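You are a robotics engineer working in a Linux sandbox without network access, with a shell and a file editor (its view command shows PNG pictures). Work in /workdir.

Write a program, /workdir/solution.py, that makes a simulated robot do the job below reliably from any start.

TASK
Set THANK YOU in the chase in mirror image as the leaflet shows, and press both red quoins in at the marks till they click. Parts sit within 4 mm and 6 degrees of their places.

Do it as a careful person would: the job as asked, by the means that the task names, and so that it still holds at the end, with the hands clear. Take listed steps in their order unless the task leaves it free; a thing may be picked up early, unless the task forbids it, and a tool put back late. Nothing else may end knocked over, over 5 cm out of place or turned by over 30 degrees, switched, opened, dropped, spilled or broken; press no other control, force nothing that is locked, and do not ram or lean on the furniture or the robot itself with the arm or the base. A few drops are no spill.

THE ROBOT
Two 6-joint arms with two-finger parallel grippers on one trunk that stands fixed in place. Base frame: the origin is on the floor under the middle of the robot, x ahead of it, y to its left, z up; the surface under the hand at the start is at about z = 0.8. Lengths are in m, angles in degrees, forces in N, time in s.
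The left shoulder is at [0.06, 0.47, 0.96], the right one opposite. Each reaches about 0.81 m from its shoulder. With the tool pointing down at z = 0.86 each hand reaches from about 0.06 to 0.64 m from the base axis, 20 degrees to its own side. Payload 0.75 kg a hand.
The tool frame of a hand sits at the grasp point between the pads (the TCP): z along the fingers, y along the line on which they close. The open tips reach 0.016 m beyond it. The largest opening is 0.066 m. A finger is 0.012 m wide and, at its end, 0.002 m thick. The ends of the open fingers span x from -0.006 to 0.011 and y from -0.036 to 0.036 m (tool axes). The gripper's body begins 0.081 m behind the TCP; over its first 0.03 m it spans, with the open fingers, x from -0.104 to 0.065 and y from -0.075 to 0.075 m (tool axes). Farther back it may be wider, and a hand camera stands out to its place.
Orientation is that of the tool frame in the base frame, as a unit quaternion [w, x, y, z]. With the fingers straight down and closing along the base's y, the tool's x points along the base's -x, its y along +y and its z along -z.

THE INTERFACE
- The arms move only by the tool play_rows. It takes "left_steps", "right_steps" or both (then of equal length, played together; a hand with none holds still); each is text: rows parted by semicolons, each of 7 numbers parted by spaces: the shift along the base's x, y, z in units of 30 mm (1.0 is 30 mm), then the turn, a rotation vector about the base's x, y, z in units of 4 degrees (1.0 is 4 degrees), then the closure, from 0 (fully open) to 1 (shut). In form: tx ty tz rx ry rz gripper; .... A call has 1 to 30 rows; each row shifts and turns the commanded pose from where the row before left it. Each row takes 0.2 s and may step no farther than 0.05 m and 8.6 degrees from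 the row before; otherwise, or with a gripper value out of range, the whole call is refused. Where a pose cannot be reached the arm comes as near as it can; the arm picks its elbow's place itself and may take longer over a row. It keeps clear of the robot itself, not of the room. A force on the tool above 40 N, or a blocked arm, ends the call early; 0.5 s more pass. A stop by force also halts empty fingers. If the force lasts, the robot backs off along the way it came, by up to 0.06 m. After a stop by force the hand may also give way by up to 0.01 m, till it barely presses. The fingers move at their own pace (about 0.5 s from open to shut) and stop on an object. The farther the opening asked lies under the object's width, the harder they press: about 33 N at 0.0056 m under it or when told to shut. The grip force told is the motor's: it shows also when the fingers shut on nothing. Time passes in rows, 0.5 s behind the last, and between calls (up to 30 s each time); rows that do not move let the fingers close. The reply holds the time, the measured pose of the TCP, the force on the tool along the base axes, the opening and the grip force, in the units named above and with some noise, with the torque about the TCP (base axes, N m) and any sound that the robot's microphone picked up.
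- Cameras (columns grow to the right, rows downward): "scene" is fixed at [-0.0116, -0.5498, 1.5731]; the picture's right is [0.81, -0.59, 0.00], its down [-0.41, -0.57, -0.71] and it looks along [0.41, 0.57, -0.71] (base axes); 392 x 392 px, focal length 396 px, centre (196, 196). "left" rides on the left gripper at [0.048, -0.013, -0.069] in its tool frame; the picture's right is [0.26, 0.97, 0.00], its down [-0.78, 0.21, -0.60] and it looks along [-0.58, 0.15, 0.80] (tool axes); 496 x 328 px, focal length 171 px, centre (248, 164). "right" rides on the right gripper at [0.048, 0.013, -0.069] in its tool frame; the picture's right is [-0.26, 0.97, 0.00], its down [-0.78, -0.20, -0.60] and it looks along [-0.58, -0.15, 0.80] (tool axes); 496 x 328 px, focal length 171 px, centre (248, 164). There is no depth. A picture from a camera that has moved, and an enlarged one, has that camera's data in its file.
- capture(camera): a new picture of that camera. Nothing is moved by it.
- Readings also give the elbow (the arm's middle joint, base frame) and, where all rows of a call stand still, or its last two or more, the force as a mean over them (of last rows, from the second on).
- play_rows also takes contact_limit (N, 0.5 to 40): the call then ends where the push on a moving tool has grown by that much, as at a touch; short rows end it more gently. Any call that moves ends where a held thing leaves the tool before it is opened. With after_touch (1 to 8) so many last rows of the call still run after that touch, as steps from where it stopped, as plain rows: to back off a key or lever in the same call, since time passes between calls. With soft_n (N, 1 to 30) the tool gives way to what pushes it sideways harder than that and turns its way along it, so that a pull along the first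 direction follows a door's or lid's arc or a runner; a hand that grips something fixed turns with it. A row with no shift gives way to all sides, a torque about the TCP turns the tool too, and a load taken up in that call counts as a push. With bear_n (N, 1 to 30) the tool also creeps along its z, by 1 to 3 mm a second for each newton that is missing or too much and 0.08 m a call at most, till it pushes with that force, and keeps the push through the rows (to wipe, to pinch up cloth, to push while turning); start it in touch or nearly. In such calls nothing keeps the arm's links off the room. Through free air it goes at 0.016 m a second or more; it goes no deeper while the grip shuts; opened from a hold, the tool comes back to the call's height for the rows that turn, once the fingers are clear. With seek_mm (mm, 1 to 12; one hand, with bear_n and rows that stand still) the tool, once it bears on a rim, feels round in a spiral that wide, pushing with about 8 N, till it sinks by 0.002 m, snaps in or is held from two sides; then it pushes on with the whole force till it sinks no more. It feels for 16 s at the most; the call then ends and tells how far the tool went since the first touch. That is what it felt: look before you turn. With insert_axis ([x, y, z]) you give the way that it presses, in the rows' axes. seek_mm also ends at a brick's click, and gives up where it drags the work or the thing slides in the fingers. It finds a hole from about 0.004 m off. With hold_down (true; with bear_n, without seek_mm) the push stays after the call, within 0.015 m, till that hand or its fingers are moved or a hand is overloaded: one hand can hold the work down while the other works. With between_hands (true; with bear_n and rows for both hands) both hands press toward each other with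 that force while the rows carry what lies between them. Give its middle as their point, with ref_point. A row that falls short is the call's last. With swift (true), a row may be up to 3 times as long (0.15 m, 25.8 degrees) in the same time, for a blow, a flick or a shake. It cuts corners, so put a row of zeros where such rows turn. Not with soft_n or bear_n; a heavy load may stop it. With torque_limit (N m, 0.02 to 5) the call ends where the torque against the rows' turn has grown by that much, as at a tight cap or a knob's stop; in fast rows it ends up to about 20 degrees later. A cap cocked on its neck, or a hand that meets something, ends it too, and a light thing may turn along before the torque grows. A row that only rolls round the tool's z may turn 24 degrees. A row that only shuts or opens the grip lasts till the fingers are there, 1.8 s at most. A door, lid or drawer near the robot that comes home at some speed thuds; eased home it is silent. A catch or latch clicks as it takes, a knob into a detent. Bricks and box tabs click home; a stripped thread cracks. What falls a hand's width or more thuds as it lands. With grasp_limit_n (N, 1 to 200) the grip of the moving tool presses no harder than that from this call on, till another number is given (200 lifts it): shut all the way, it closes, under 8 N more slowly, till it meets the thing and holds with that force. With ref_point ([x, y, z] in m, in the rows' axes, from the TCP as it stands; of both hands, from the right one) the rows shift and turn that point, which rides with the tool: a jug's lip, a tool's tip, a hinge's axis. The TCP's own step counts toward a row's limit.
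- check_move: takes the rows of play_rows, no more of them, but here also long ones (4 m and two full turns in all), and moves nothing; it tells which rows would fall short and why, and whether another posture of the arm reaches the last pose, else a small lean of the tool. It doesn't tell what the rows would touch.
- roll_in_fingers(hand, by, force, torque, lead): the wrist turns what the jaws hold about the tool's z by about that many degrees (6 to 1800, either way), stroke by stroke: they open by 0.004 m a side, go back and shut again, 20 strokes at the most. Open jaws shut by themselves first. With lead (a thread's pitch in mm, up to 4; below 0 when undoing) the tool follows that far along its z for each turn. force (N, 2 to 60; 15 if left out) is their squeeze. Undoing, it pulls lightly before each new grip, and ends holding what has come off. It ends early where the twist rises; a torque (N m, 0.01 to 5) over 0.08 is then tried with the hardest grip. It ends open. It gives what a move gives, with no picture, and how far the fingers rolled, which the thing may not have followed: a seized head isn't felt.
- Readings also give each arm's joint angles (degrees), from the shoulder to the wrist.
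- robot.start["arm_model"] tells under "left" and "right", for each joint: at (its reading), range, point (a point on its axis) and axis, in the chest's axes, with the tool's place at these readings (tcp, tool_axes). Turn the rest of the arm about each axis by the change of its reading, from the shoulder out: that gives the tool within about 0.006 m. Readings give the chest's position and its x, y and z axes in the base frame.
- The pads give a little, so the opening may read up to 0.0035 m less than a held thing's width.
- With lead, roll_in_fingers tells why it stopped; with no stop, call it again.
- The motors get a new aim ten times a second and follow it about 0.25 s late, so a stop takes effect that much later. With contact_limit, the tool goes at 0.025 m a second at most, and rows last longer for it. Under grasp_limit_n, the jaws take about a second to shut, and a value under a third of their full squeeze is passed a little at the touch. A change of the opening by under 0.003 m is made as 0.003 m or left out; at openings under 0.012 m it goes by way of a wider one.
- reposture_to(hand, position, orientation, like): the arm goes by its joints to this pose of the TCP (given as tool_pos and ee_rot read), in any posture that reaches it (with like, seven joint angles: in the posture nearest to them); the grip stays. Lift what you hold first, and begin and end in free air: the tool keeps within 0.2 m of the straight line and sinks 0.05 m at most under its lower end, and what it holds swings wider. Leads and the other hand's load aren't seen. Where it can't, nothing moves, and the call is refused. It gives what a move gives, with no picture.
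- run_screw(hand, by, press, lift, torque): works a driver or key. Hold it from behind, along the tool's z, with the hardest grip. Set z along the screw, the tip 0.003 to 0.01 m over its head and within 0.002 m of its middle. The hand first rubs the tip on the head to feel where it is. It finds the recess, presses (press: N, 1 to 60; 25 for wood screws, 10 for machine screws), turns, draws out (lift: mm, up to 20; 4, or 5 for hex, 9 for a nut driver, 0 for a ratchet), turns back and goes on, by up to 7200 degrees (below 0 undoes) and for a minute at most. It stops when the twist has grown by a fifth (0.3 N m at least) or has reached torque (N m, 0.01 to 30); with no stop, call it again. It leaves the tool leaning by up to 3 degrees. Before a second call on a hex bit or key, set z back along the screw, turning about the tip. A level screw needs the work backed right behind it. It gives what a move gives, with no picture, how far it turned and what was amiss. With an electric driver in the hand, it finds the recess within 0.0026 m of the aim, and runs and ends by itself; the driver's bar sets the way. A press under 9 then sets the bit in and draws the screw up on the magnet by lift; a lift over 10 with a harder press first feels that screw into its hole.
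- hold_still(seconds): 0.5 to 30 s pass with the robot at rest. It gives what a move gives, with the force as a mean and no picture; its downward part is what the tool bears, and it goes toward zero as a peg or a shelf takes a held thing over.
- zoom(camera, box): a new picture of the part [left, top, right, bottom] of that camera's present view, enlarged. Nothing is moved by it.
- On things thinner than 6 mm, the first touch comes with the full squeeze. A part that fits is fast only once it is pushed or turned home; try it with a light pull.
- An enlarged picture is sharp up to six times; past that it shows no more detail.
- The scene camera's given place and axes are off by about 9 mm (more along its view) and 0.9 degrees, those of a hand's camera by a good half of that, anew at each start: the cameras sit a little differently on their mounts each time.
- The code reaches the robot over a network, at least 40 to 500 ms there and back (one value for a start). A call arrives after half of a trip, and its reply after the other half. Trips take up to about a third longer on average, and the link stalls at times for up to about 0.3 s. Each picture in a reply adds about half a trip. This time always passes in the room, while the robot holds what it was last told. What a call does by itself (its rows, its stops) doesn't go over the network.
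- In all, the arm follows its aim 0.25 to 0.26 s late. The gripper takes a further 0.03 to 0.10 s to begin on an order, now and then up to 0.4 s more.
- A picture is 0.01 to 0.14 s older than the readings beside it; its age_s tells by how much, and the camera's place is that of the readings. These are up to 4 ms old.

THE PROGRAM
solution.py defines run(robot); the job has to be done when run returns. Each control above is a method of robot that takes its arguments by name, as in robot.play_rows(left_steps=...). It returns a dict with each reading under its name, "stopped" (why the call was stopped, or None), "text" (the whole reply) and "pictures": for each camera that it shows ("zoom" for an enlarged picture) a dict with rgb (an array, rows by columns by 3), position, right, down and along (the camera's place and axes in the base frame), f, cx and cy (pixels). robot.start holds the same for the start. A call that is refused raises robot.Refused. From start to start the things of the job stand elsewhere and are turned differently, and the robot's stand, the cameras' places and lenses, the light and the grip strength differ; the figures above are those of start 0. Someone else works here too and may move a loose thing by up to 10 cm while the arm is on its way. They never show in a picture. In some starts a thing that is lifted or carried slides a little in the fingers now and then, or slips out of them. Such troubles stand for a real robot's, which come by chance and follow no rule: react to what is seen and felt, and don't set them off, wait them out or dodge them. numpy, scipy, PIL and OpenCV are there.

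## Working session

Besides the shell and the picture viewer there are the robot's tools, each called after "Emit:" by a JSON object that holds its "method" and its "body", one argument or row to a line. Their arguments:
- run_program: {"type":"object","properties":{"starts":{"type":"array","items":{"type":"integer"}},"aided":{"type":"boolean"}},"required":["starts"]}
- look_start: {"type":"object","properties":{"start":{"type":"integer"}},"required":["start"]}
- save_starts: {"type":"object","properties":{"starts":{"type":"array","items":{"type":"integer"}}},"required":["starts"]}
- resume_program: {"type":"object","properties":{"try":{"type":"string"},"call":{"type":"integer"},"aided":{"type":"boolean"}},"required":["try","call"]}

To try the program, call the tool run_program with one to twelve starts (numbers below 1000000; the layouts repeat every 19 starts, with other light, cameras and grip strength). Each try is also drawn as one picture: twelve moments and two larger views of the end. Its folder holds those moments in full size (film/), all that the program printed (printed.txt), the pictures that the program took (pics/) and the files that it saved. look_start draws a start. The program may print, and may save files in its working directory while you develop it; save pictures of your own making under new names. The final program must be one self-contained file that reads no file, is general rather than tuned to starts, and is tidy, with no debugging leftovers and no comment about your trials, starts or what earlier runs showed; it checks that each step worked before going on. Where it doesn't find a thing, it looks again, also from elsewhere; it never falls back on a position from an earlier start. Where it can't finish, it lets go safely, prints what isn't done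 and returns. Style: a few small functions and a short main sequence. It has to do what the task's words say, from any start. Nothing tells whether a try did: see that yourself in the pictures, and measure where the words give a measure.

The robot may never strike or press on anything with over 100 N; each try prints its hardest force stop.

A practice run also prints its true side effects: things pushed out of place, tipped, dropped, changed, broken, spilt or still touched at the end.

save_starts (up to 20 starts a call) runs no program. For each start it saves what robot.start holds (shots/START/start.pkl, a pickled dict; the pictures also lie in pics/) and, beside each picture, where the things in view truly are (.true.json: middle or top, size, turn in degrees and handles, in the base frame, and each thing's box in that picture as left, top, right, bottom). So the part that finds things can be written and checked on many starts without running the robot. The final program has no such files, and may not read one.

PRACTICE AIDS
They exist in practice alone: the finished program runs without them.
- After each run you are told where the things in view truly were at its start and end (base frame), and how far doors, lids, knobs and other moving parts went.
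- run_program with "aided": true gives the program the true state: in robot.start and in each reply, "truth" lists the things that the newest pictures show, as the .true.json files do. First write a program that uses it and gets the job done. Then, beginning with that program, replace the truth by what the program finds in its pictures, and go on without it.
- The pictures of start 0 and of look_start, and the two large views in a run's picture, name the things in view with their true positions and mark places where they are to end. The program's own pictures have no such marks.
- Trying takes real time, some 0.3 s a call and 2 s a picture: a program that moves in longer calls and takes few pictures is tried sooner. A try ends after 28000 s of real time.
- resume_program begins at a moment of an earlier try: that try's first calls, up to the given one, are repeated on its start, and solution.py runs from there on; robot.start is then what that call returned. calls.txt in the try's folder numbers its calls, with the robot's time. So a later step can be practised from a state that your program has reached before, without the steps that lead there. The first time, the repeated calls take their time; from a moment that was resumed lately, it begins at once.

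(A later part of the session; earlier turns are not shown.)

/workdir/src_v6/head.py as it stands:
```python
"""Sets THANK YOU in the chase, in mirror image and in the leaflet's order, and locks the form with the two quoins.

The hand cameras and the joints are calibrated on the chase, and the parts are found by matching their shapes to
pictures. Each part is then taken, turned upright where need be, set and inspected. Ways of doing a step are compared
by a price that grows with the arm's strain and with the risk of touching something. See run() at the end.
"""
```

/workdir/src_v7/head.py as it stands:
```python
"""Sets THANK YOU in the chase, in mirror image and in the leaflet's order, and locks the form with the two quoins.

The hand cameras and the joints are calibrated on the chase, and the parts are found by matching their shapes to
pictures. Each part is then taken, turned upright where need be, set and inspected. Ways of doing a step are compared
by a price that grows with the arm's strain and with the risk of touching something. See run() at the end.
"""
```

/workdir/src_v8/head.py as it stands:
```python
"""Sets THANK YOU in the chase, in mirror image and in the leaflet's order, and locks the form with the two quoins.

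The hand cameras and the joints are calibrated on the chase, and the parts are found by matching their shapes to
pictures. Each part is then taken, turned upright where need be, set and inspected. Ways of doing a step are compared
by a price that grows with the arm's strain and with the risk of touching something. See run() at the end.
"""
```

```bash
cd /workdir && cat final.sh mk.sh && wc -l src/*.py
```

```text
#!/bin/bash
# final.sh : tidy build -> solution.py
cd /workdir
(cat src/head.py; for f in geo shapes vision find arm room calib survey grasp form main; do cat src/$f.py; done) | grep -v '#DEV' > solution.py
python3 -c "import solution" && wc solution.py
#!/bin/bash
# mk.sh main.py : dev build (src modules + dev/devlog.py + the given main) -> solution.py
cd /workdir; M="geo shapes vision find arm room calib survey grasp form"
(cat src/geo.py dev/devlog.py; for f in $M; do [ $f != geo ] && [ -f src/$f.py ] && cat src/$f.py; done; cat "$@") | grep -v '#DEVIMPORT' > solution.py; python3 -c "import solution"
   171 src/arm.py
   140 src/calib.py
   221 src/find.py
   490 src/form.py
    56 src/geo.py
   337 src/grasp.py
     6 src/head.py
    41 src/main.py
   167 src/room.py
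   185 src/shapes.py
   154 src/survey.py
   173 src/vision.py
  2141 total
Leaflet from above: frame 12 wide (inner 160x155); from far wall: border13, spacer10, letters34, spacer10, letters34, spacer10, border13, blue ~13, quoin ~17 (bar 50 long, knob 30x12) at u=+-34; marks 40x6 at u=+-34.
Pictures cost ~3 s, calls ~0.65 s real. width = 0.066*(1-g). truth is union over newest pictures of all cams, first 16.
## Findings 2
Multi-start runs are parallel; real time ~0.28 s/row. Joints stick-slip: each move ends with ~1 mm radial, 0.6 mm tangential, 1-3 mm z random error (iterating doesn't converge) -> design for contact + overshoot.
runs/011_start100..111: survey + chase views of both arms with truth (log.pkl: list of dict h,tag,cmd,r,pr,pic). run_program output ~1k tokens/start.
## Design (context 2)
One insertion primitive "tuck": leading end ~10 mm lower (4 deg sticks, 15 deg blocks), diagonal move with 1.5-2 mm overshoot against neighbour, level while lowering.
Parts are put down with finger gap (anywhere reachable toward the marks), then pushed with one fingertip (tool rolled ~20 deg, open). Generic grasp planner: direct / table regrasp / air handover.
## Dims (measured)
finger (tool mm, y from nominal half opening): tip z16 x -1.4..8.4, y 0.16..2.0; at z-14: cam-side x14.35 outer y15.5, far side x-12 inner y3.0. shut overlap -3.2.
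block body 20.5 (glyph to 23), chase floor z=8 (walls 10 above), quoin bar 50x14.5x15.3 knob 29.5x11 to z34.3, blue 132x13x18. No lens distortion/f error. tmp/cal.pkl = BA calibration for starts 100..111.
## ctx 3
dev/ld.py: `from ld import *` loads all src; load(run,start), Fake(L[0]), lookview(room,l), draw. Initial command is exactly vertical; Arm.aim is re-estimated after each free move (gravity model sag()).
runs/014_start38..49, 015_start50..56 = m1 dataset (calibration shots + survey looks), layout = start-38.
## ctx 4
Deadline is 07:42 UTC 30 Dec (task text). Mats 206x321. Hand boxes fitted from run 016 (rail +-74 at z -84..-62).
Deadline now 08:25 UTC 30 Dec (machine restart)
```

```bash
cd /workdir && cat src/main.py src/grasp.py
```

```text
from form import *  #DEVIMPORT


# ---------------------------------------------------------------- the job

def persist(room, step):
    """Does a step of the job, again after trouble."""
    for _ in range(5):
        try:
            return step(room)
        except TROUBLES as trouble:
            recover(room, trouble)
    raise Failure(f"the step '{step.__name__}' did not succeed")


def retire(room):
    """Sets down what is still held and takes both hands out of the work."""
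    for arm in room.arms:
        if arm.held:
            put_aside(room, arm)
    for arm in list(room.busy):
        room.travel(arm, room.rest_pose(arm), alone=False)


def run(robot):
    room = Room(robot)
    room = Room(Counted(robot))  #DEV
    record('start',start={k:v for k,v in robot.start.items() if k!='pictures'},pics=[robot.start['pictures'][h] for h in SHOULDERS])  #DEV
    try:
        for step in (calibrate, survey, set_form, proofread):
            persist(room, step)
            record('cal',chase=room.chase.pose) if step is calibrate else 0  #DEV
        print("The form is set and both quoins have clicked.")
    except Exception as failure:  # whatever has ended the job, the hands have to let go
        note(traceback.format_exc())  #DEV
        print(f"Not done: {failure}. Still to set: {', '.join(ORDER[len(room.placed):]) or 'nothing'}.")
    try:
        persist(room, retire)
    except Exception as failure:
        print(f"The hands are not clear: {failure}.")
    print(len(room.placed),round(time.time()-_T0))  #DEV
from survey import *  #DEVIMPORT


# ---------------------------------------------------------------- planning how to hold a part

PAD = shift(3.5 * MM, 0, 14 * MM)  # the spot of the pads that is brought to a part's middle
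LIMIT = 12  # the highest price of a plan
PLAY, GIVE = 5 * MM, 1.5 * MM  # how far the fingers open to let go; how far the pads give
BACKS = [shift(z=-depth) for depth in (0, 0.025, 0.05, 0.075)]  # a hand's way to or from a part in the air
Grips = collections.namedtuple("Grips", "poses widths prices")  # tool poses in a part's axes
Plan = collections.namedtuple("Plan", "price grip step", defaults=(np.inf, 0, None))


@functools.cache
def all_grips(kind):
    """Every way in which the fingers can hold a part of this kind."""
    shape, rows = SHAPES[kind], []
    offsets = [(0, 0), (-5 * MM, 0.7), (5 * MM, 0.7)]  # from the middle, with their prices
    if shape.stick:
        offsets = [(x, 300 * x * x) for x in np.linspace(-1, 1, 7) * (shape.size[0] / 2 - 16 * MM)]
    boxes = [shape.boxes[0] + [(0, 0, 0), (0, 0, 2.5 * MM)]] if kind == "border" else shape.boxes  # with its diamonds
    for (lo, hi), R in itertools.product(boxes, (QUARTERS[:, None] @ turn("y", np.arange(12) * 7.5 * DEG)).reshape(-1, 4, 4)):
        width = abs(R[:3, 1]) @ (hi - lo)
        if width < 55 * MM and (abs(R[0, 2]) < 0.8 if shape.stick else abs(R[2, 1]) < 0.5):
            rows += [(shift(*(lo + hi) / 2 + (x, 0, 0)) @ R @ shift(z=-shallow * 4.5 * MM) @ inv(PAD), width, 0.6 * shallow + price)
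                     for x, price in offsets for shallow in (0, 1) if x == 0 or abs(R[0, 1]) < 0.5]
    poses, widths, prices = map(np.array, zip(*rows))
    snug = clearance(shift(z=1) @ poses, hand_points(widths + 6 * MM), [Thing(kind, shift(z=1))]) > 2 * MM
    return Grips(poses[snug], widths[snug], prices[snug])


def affordable(grips):
    return Grips(*(column[grips.prices < LIMIT] for column in grips))


def effort(arm, *stages):
    """The price of tool poses that lean, have the camera low, lie near the limits of the arm or are like its setbacks."""
    price = np.full(stages[0].shape[:-2], np.inf)
    ok = stages[0][..., 2, 2] < -0.5
    strain = np.max([arm.strain(poses[ok]) for poses in stages], 0)
    price[ok] = np.where(strain < 1, strain ** 2, np.inf) + 2 * (1 + stages[0][ok][:, 2, 2]) + 3 * stages[0][ok][:, 2, 0].clip(None, 0) ** 2
    for pose in arm.setbacks:
        price[ok] += 0.7 * np.exp(-(((stages[0][ok] - pose) / (0.5, 0.5, 0.5, 0.07)) ** 2).sum((1, 2)))
    return price


def vetted(prices, risks, slack=0):
    """Adds the risks to all prices that might come within slack of the lowest; the others become infinite."""
    order, result = np.argsort(prices, None)[:(prices < LIMIT).sum()][:6000], np.full(prices.shape, np.inf)
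    for batch in np.array_split(order, len(order) // 200 + 1):
        if len(batch) and prices.flat[batch[0]] < result.min() + slack:
            index = np.unravel_index(batch, prices.shape)
            result[index] = prices[index] + risks(*index)
    return result


def least(prices):
    return np.unravel_index(prices.argmin(), prices.shape)


def picks(room, arm, part, grips=None, slack=3):
    """The grips that can take the part, priced, and for each one what take needs."""
    grips = grips or all_grips(part.kind)
    rolls, extras = np.array([0, 10, -10, 20, -20]) * DEG, np.array([22, 15, 9]) * MM
    poses = part.pose @ grips.poses[:, None] @ PAD @ turn("x", rolls) @ inv(PAD)
    prices = grips.prices[:, None] + effort(arm, poses, lifted(poses, 0.02), poses @ shift(z=-0.03))
    prices += (3 + 100 * grips.widths[:, None]) * abs(rolls)
    openings, things = np.minimum(grips.widths[:, None] + extras, OPEN), room.things(part) + [part]
    prices = vetted(prices[..., None] + (0, 0.2, 0.6), lambda g, r, o: risk(poses[g, r], hand_points(openings[g, o]), things), slack)
    best = [(g, *least(prices[g])) for g in np.flatnonzero(prices.min((1, 2)) < LIMIT)]
    takes = [(grips.poses[g], grips.widths[g], poses[g, r], openings[g, o]) for g, r, o in best]
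    return affordable(grips._replace(prices=prices.min((1, 2)))), takes


def stations(room, arm, part, base):
    """Free places on the mats for the part at the base pose: the 50 with the most room that suit the arm best."""
    count, shape = 8000, part.shape
    mats = np.array([mat.pose for mat in room.mats])[RNG.integers(len(room.mats), size=count)]
    places = twist(RNG.uniform(-1, 1, (count, 6)) * (0.1, 0.16, 0, 0, 0, np.pi))
    places = lifted(mats @ places, MAT - TABLE)[(abs(apply(places @ base, shape.hull)[..., :2]) < (0.093, 0.15)).all((1, 2))]
    inward = arm.shoulder - places[:, :3, 3]
    suited = ((places @ base)[:, :3, 2] * inward).sum(1) > 0.6 * norm(inward, axis=1)  # a lying part shows its top to the arm
    suited |= base[2, 2] > 0.5
    space = gaps(places @ base, shape.edges[::3, 0], [thing for thing in room.things(part) if thing.kind != "mat"])[:-1].min(0)
    order = np.argsort(abs(norm(inward, axis=1) - 0.45) * RNG.random(len(places)) - 10 * space)
    return places[order[(suited & (space > 0.012))[order]][:50]]


def rest_plans(room, arm, part, grips, side):
    """Ways to set the part down on a mat so that it comes to rest turned by side, with that pose; the cheapest first."""
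    shape = part.shape
    base, size = seated(shape, side @ shift(*-shape.middle), 0), abs(side[:3, :3]) @ shape.size
    places, shares = stations(room, arm, part, base), np.array([0, 0.25, 0.45, 0.6, 0.72, -0.25, -0.45, -0.6, -0.72])
    tips = np.minimum(np.arctan2(size[1::-1], size[2]), 60 * DEG) * (size[1::-1] < 0.04)
    leans = seated(shape, np.r_[turn("x", shares * tips[0]), turn("y", shares * tips[1])] @ base, 0)
    keep = np.argsort(grips.prices)[:150]
    poses = (places[:, None] @ leans)[:, :, None] @ grips.poses[keep]
    prices = effort(arm, poses, lifted(poses, 0.03)) + grips.prices[keep] + 2.5 * np.tile(shares, 2)[:, None] ** 2
    prices = vetted(prices, lambda s, k, g: risk(poses[s, k, g], hand_points(grips.widths[keep[g]] + 3 * PLAY), room.things(part)), 1)
    for s in sorted(np.flatnonzero((prices < LIMIT).any((1, 2))), key=lambda s: prices[s].min()):
        (k, g), rest = least(prices[s]), places[s] @ base
        yield Plan(prices[s, k, g], keep[g], functools.partial(set_down, room, arm, places[s] @ leans[k], rest)), rest


def pass_plan(room, arm, part, grips, takes):
    """The best way to pass the part to the other hand, which is to hold it by one of the takes."""
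    taker = room.other(arm)
    apart = inv(grips.poses)[:, None] @ takes.poses
    hand = [Thing("hand", shift(z=1))]
    prices = grips.prices[:, None] + takes.prices + np.where(norm((inv(PAD) @ apart @ PAD)[..., :3, 3], axis=-1) > 0.04, 0, np.inf)
    prices = vetted(prices, lambda g, t: sum(
        risk(shift(z=1) @ apart[g, t] @ back, hand_points(takes.widths[t] + 0.03), hand)
        + risk(shift(z=1) @ inv(apart[g, t]) @ back, hand_points(grips.widths[g] + 0.03), hand) for back in BACKS), 1)
    edge = room.mats[0].middle[0] - 0.08  # what falls nearer than this might miss the table
    lo, hi = (max(edge - 0.12, 0.26), -0.08, 0.94), (edge + 0.08, 0.08, 1.0)
    air = frame(Rotation.random(5000, RNG).as_matrix(), RNG.uniform(lo, hi, (5000, 3)))
    best = Plan()
    for g, t in zip(*np.unravel_index(np.argsort(prices, None)[:min(40, (prices < LIMIT).sum())], prices.shape)):
        mine, theirs = air @ grips.poses[g], air @ takes.poses[t]
        strain = np.max([arm.strain(mine), arm.strain(mine @ shift(z=-0.06)),
                         taker.strain(theirs), taker.strain(theirs @ shift(z=-0.08))], 0)
        crossing = (mine[:, 1, 2] - theirs[:, 1, 2]) * np.sign(arm.shoulder[1])
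        total = prices[g, t] + np.where((strain < 1) & (crossing < -0.5), strain ** 2, np.inf) + np.maximum(mine, theirs)[:, 2, 2] + 0.7
        total += 10 * (edge - air[:, 0, 3]).clip(0)
        total += 2 * sum(np.exp(-(((poses - pose) / (0.5, 0.5, 0.5, 0.1)) ** 2).sum((1, 2)))
                         for hand, poses in [(arm, mine), (taker, theirs)] for pose in hand.setbacks)
        total = vetted(total, lambda i: sum(risk(lifted(poses[i], -0.02), hand_points(OPEN), room.things(part))
                                            for poses in (mine, theirs)))
        if total.min() < best.price:
            best = Plan(total.min(), g, functools.partial(hand_over, room, arm, air[total.argmin()], takes.poses[t], takes.widths[t]))
    return best


# ---------------------------------------------------------------- handling a part

Hold = collections.namedtuple("Hold", "part grip width first slop")  # first: the grip as it was taken; slop: how unsure that is


def go(arm, *poses, **how):
    if not arm.move(*poses, **how):
        raise Trouble(f"the {arm.name} arm was stopped")


@functools.cache
def backed(shape):
    """A piece of type with as many points on its back as on its face."""
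    shape, half = copy.copy(shape), shape.size * (0.5, 0.5, 0) / MM
    shape.face(-half, half, (0, 0, -1), "wood", 3)
    return shape


def misreading(room, views, part, pose):
    """Where the views show the face of a part at the pose to lie otherwise, or to be another block's: whose it is and how it lies."""
    if part.kind not in [*GLYPHS, "border"]:
        return None
    middle = shift(z=BODY * MM / 2)
    turns = middle @ np.array([np.eye(4), turn("y", np.pi), turn("z", np.pi), turn("x", np.pi)]) @ inv(middle)
    others = [other for other in room.loose if other.kind != part.kind and other.kind in likes(part.kind)]
    guesses = [(other, refine(views, other.shape, pose @ move, MM * other.shape.lever)[0]) for other in [part] + others for move in turns]
    merits = [merit(views, backed(other.shape), guess[None], 0.7 * MM)[0] for other, guess in guesses]
    note("glyph", part.kind, merits[0], np.round(np.array(merits[1:4]) - merits[0]), max(merits[4:] + [-99]) - merits[0], "MISREAD" * int(max(merits) > merits[0] + 10 * len(views)))  #DEV
    return guesses[np.argmax(merits)] if max(merits) > merits[0] + 10 * len(views) else None


def correct(part, other, pose):
    part.kind, other.kind, part.pose = other.kind, part.kind, pose


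def spot(room, arm, part, mishaps=()):
    """Takes a close look at a loose part; tells whether it was about where it was thought to be."""
    up = abs(part.pose[2, :3]) > 0.7
    level = abs(part.pose[2, :3]).max() > 0.9999
    sigma = np.r_[np.where(up, 1.5, 2.5) * MM, np.minimum(np.where(level & ~up, 0.7, 3) * DEG, 3 * MM * part.shape.lever[3:])]
    view = arm.look(WIDE)
    pose, seen, jumped = track([view], part, room.things(part, room.clutter), sigma, mishaps)
    confused = jumped and any(overlap(Thing(part.kind, pose), other) for other in room.loose if other is not part)
    if confused or seen < (0.42 if jumped else 0.28):
        room.lose(part)
        raise Trouble(f"the {part.kind} part is not where it was")
    part.pose = pose
    reading = misreading(room, [view], part, pose)
    if reading:
        correct(part, *reading)
    return not (reading or jumped)


def holding(arm):
    return -2.5 * MM < arm.width + GIVE - arm.held.width < 3 * MM


def feel(arm, views, others=()):
    """Measures how the part sits in the fingers; a second view is one from the side, which tells more."""
    part, _, _, first, slop = arm.held
    if not holding(arm):
        raise Trouble(f"the {part.kind} part is not in the fingers")
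    part.pose, across = arm.pose @ inv(first), abs(first[:3, 1]) > 0.7
    free = 3 if len(views) > 1 else slop
    sigma = np.r_[np.where(across, 0.3 * slop, free) * MM, np.where(across, 1.25 * free, 0.5 * slop) * DEG]
    swings = first @ PAD @ turn("y", np.array([-30, -15, 15, 30]) * DEG) @ inv(first @ PAD)
    part.pose, _, jumped = track(views, part, others, sigma, swings)
    grip = inv(part.pose) @ arm.pose
    arm.held = arm.held._replace(grip=grip, first=grip if jumped or len(views) > 1 else first, slop=2 if jumped else slop)


def clasp(arm, part, grip, width, slop):
    """Shuts the fingers on the part, which then lies flat between them; tells whether it does."""
    opening = arm.opening
    arm.grip(0)
    off = untwist(inv(grip @ PAD) @ inv(part.pose) @ arm.pose @ PAD)
    note("clasp", part.kind, (arm.width + GIVE) / MM, (off / np.repeat([MM, DEG], 3)).round(1))  #DEV
    grip = grip @ PAD @ twist(off * (1, 0, 1, 0.3, 1, 0)) @ inv(PAD)
    arm.held = Hold(part, grip, width, grip, slop)
    if not holding(arm):
        let_go(arm, opening - arm.width)
    return bool(arm.held)


def take(room, arm, part, grip, width, pose, opening):
    """Picks a part up, unless a close look shows it to lie otherwise than planned."""
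    offset, arm.opening = inv(part.pose) @ pose, opening
    room.travel(arm, pose @ shift(z=-0.045))
    if spot(room, arm, part):
        go(arm, part.pose @ offset @ shift(z=-0.012), part.pose @ offset, pace=0.012)
        if not clasp(arm, part, grip, width, 1):
            room.lose(part)
            raise Trouble(f"the fingers missed the {part.kind} part")
        go(arm, lifted(arm.pose, 0.015), arm.raised(arm.pose, arm.pose[2, 3] + 0.05), pace=0.02, touch=True)
        feel(arm, [arm.look(WIDE)])


def let_go(arm, play, away=None):
    """Opens the fingers by play and draws them away, by default along themselves."""
    away = -0.045 * arm.pose[:3, 2] if away is None else away
    arm.grip(arm.width + GIVE + play)
    arm.held = None
    arm.move(frame(p=0.45 * away) @ arm.pose, frame(p=away) @ arm.pose, pace=0.012)


def topplings(shape, angles):
    """The moves in which an upright part tips over one of its long lower edges."""
    return [shift(y=way * shape.size[1] / 2) @ turn("x", -way * angle * DEG) @ shift(y=-way * shape.size[1] / 2)
            for way in (-1, 1) for angle in angles]


def set_down(room, arm, pose, rest):
    """Lets the held part go at the pose, from which it settles into rest."""
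    part = arm.held.part
    room.detours += 1
    room.travel(arm, lifted(pose @ arm.held.grip, 0.03))
    feel(arm, [arm.look(WIDE)])
    go(arm, lifted(pose @ arm.held.grip, 0.006), lifted(pose @ arm.held.grip, -2 * MM), pace=0.01, touch=True)
    let_go(arm, 3 * PLAY)
    part.pose = rest
    spot(room, arm, part, topplings(part.shape, [90]))
    bed(room, part)


def present_grip(arm):
    return Grips(arm.held.grip[None], np.array([arm.held.width]), np.zeros(1))


def put_aside(room, arm):
    """Sets the held part down on a mat, upright if that can be done."""
    for side in QUARTERS[np.argsort(-QUARTERS[:, 2, 2], kind="stable")]:
        for plan, _ in rest_plans(room, arm, arm.held.part, present_grip(arm), side):
            return plan.step()


def hand_over(room, arm, pose, grip, width):
    """Holds the part at the pose and lets the other hand take it by that grip."""
    taker, part = room.other(arm), arm.held.part
    room.detours += 1
    room.travel(arm, pose @ arm.held.grip)
    feel(arm, [arm.look(WIDE)])
    taker.opening = width + 0.03
    room.travel(taker, part.pose @ grip @ shift(z=-0.07), alone=False)
    go(taker, part.pose @ grip @ shift(z=-0.03))
    part.pose = track([taker.look(WIDE)], part, [Thing("hand", arm.pose)], np.r_[[3 * MM] * 3, [1.2 * DEG] * 3])[0]
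    go(taker, part.pose @ grip @ shift(z=-0.01), part.pose @ grip, pace=0.012)
    if not clasp(taker, part, grip, width, 1.5):
        raise Trouble(f"the other hand missed the {part.kind} part")
    let_go(arm, 0.03, -0.06 * arm.pose[:3, 2])


def prods(tips):
    """Random poses of a shut hand that points at each of the tips and reaches down to its height."""
    bearings, leans, rolls = RNG.random((3, len(tips))) * [[2 * np.pi], [40 * DEG], [2 * np.pi]]
    poses = frame(p=tips) @ turn("z", bearings) @ turn("y", np.pi + leans) @ turn("z", rolls) @ frame(p=-TIP)
    poses[:, 2, 3] += tips[:, 2] - apply(poses, finger_points(0))[..., 2].min(1)
    return poses


def pick_price(room, part, pose):
    """The price of the best grip on the part, were it at that pose."""
    pose, part.pose = part.pose, pose
    price = min(picks(room, arm, part, slack=0)[0].prices.min(initial=LIMIT) for arm in room.arms)
    part.pose = pose
    return price


def push_plan(room, part, way, length):
    """The best way to push a part so far with the shut fingers."""
    others, points, scatter = room.things(part), hand_points(0), RNG.uniform(-3 * MM, 3 * MM, (3000, 3))
    rear = ((apply(part.pose, part.shape.hull) - part.middle) @ way).min()
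    starts = prods(part.middle + (rear - 0.013) * way + scatter)
    ends = frame(p=(length + 0.009) * way) @ starts
    prices = np.array([effort(arm, starts, ends, lifted(starts, 0.04)) for arm in room.arms])
    prices += 2 * abs(starts[:, :3, 2] @ way) + 100 * scatter[:, 2]
    prices = vetted(prices, lambda a, i: risk(starts[i], points, others + [part]) + risk(ends[i], points, others))
    a, i = least(prices)
    return Plan(prices[a, i], 0, functools.partial(nudge, room, room.arms[a], part, starts[i], ends[i]))


def nudge_plans(room, part):
    """Ways to push a part clear of what hems it in, never outward past the mats' edges."""
    axes = [axis * (1, 1, 0) / norm(axis[:2]) for axis in part.pose[:3, :3].T if abs(axis[2]) < 0.7]
    for axis, length in itertools.product(axes, (-0.05, -0.025, 0.025, 0.05)):
        path = frame(p=np.outer(np.linspace(0, length, 16), axis)) @ part.pose
        gap = gaps(lifted(path, 2 * MM), np.r_[part.shape.edges[:, 0], part.shape.skin[:, 0]], room.things(part))
        before, after = abs(middles(part.shape, path[[0, -1]]) - np.mean([mat.middle for mat in room.mats], 0))
        if (gap > gap[:, :1].clip(None, 0) - 2 * MM).all() and (after < np.maximum(before + 5 * MM, (0.085, 0.42, 1))).all():
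            plan = push_plan(room, part, np.sign(length) * axis, abs(length))
            yield plan._replace(price=plan.price + pick_price(room, part, path[-1]))


def nudge(room, arm, part, start, end):
    """Pushes a part with the shut fingers, unless a close look shows it to lie otherwise; then it counts as lost."""
    before, arm.opening = part.middle, 0
    room.detours += 1
    room.travel(arm, lifted(start, 0.04))
    if spot(room, arm, part):
        back = 0.8 * end + 0.2 * start
        path = np.array([lifted(start, 0.01), start, end, back, lifted(back, 0.04)])
        room.astray = True
        room.lose(part)
        go(arm, *frame(p=part.middle - before) @ path, pace=0.007, touch=True)
        note("nudged", part.kind, (end - start)[:3, 3])  #DEV
```

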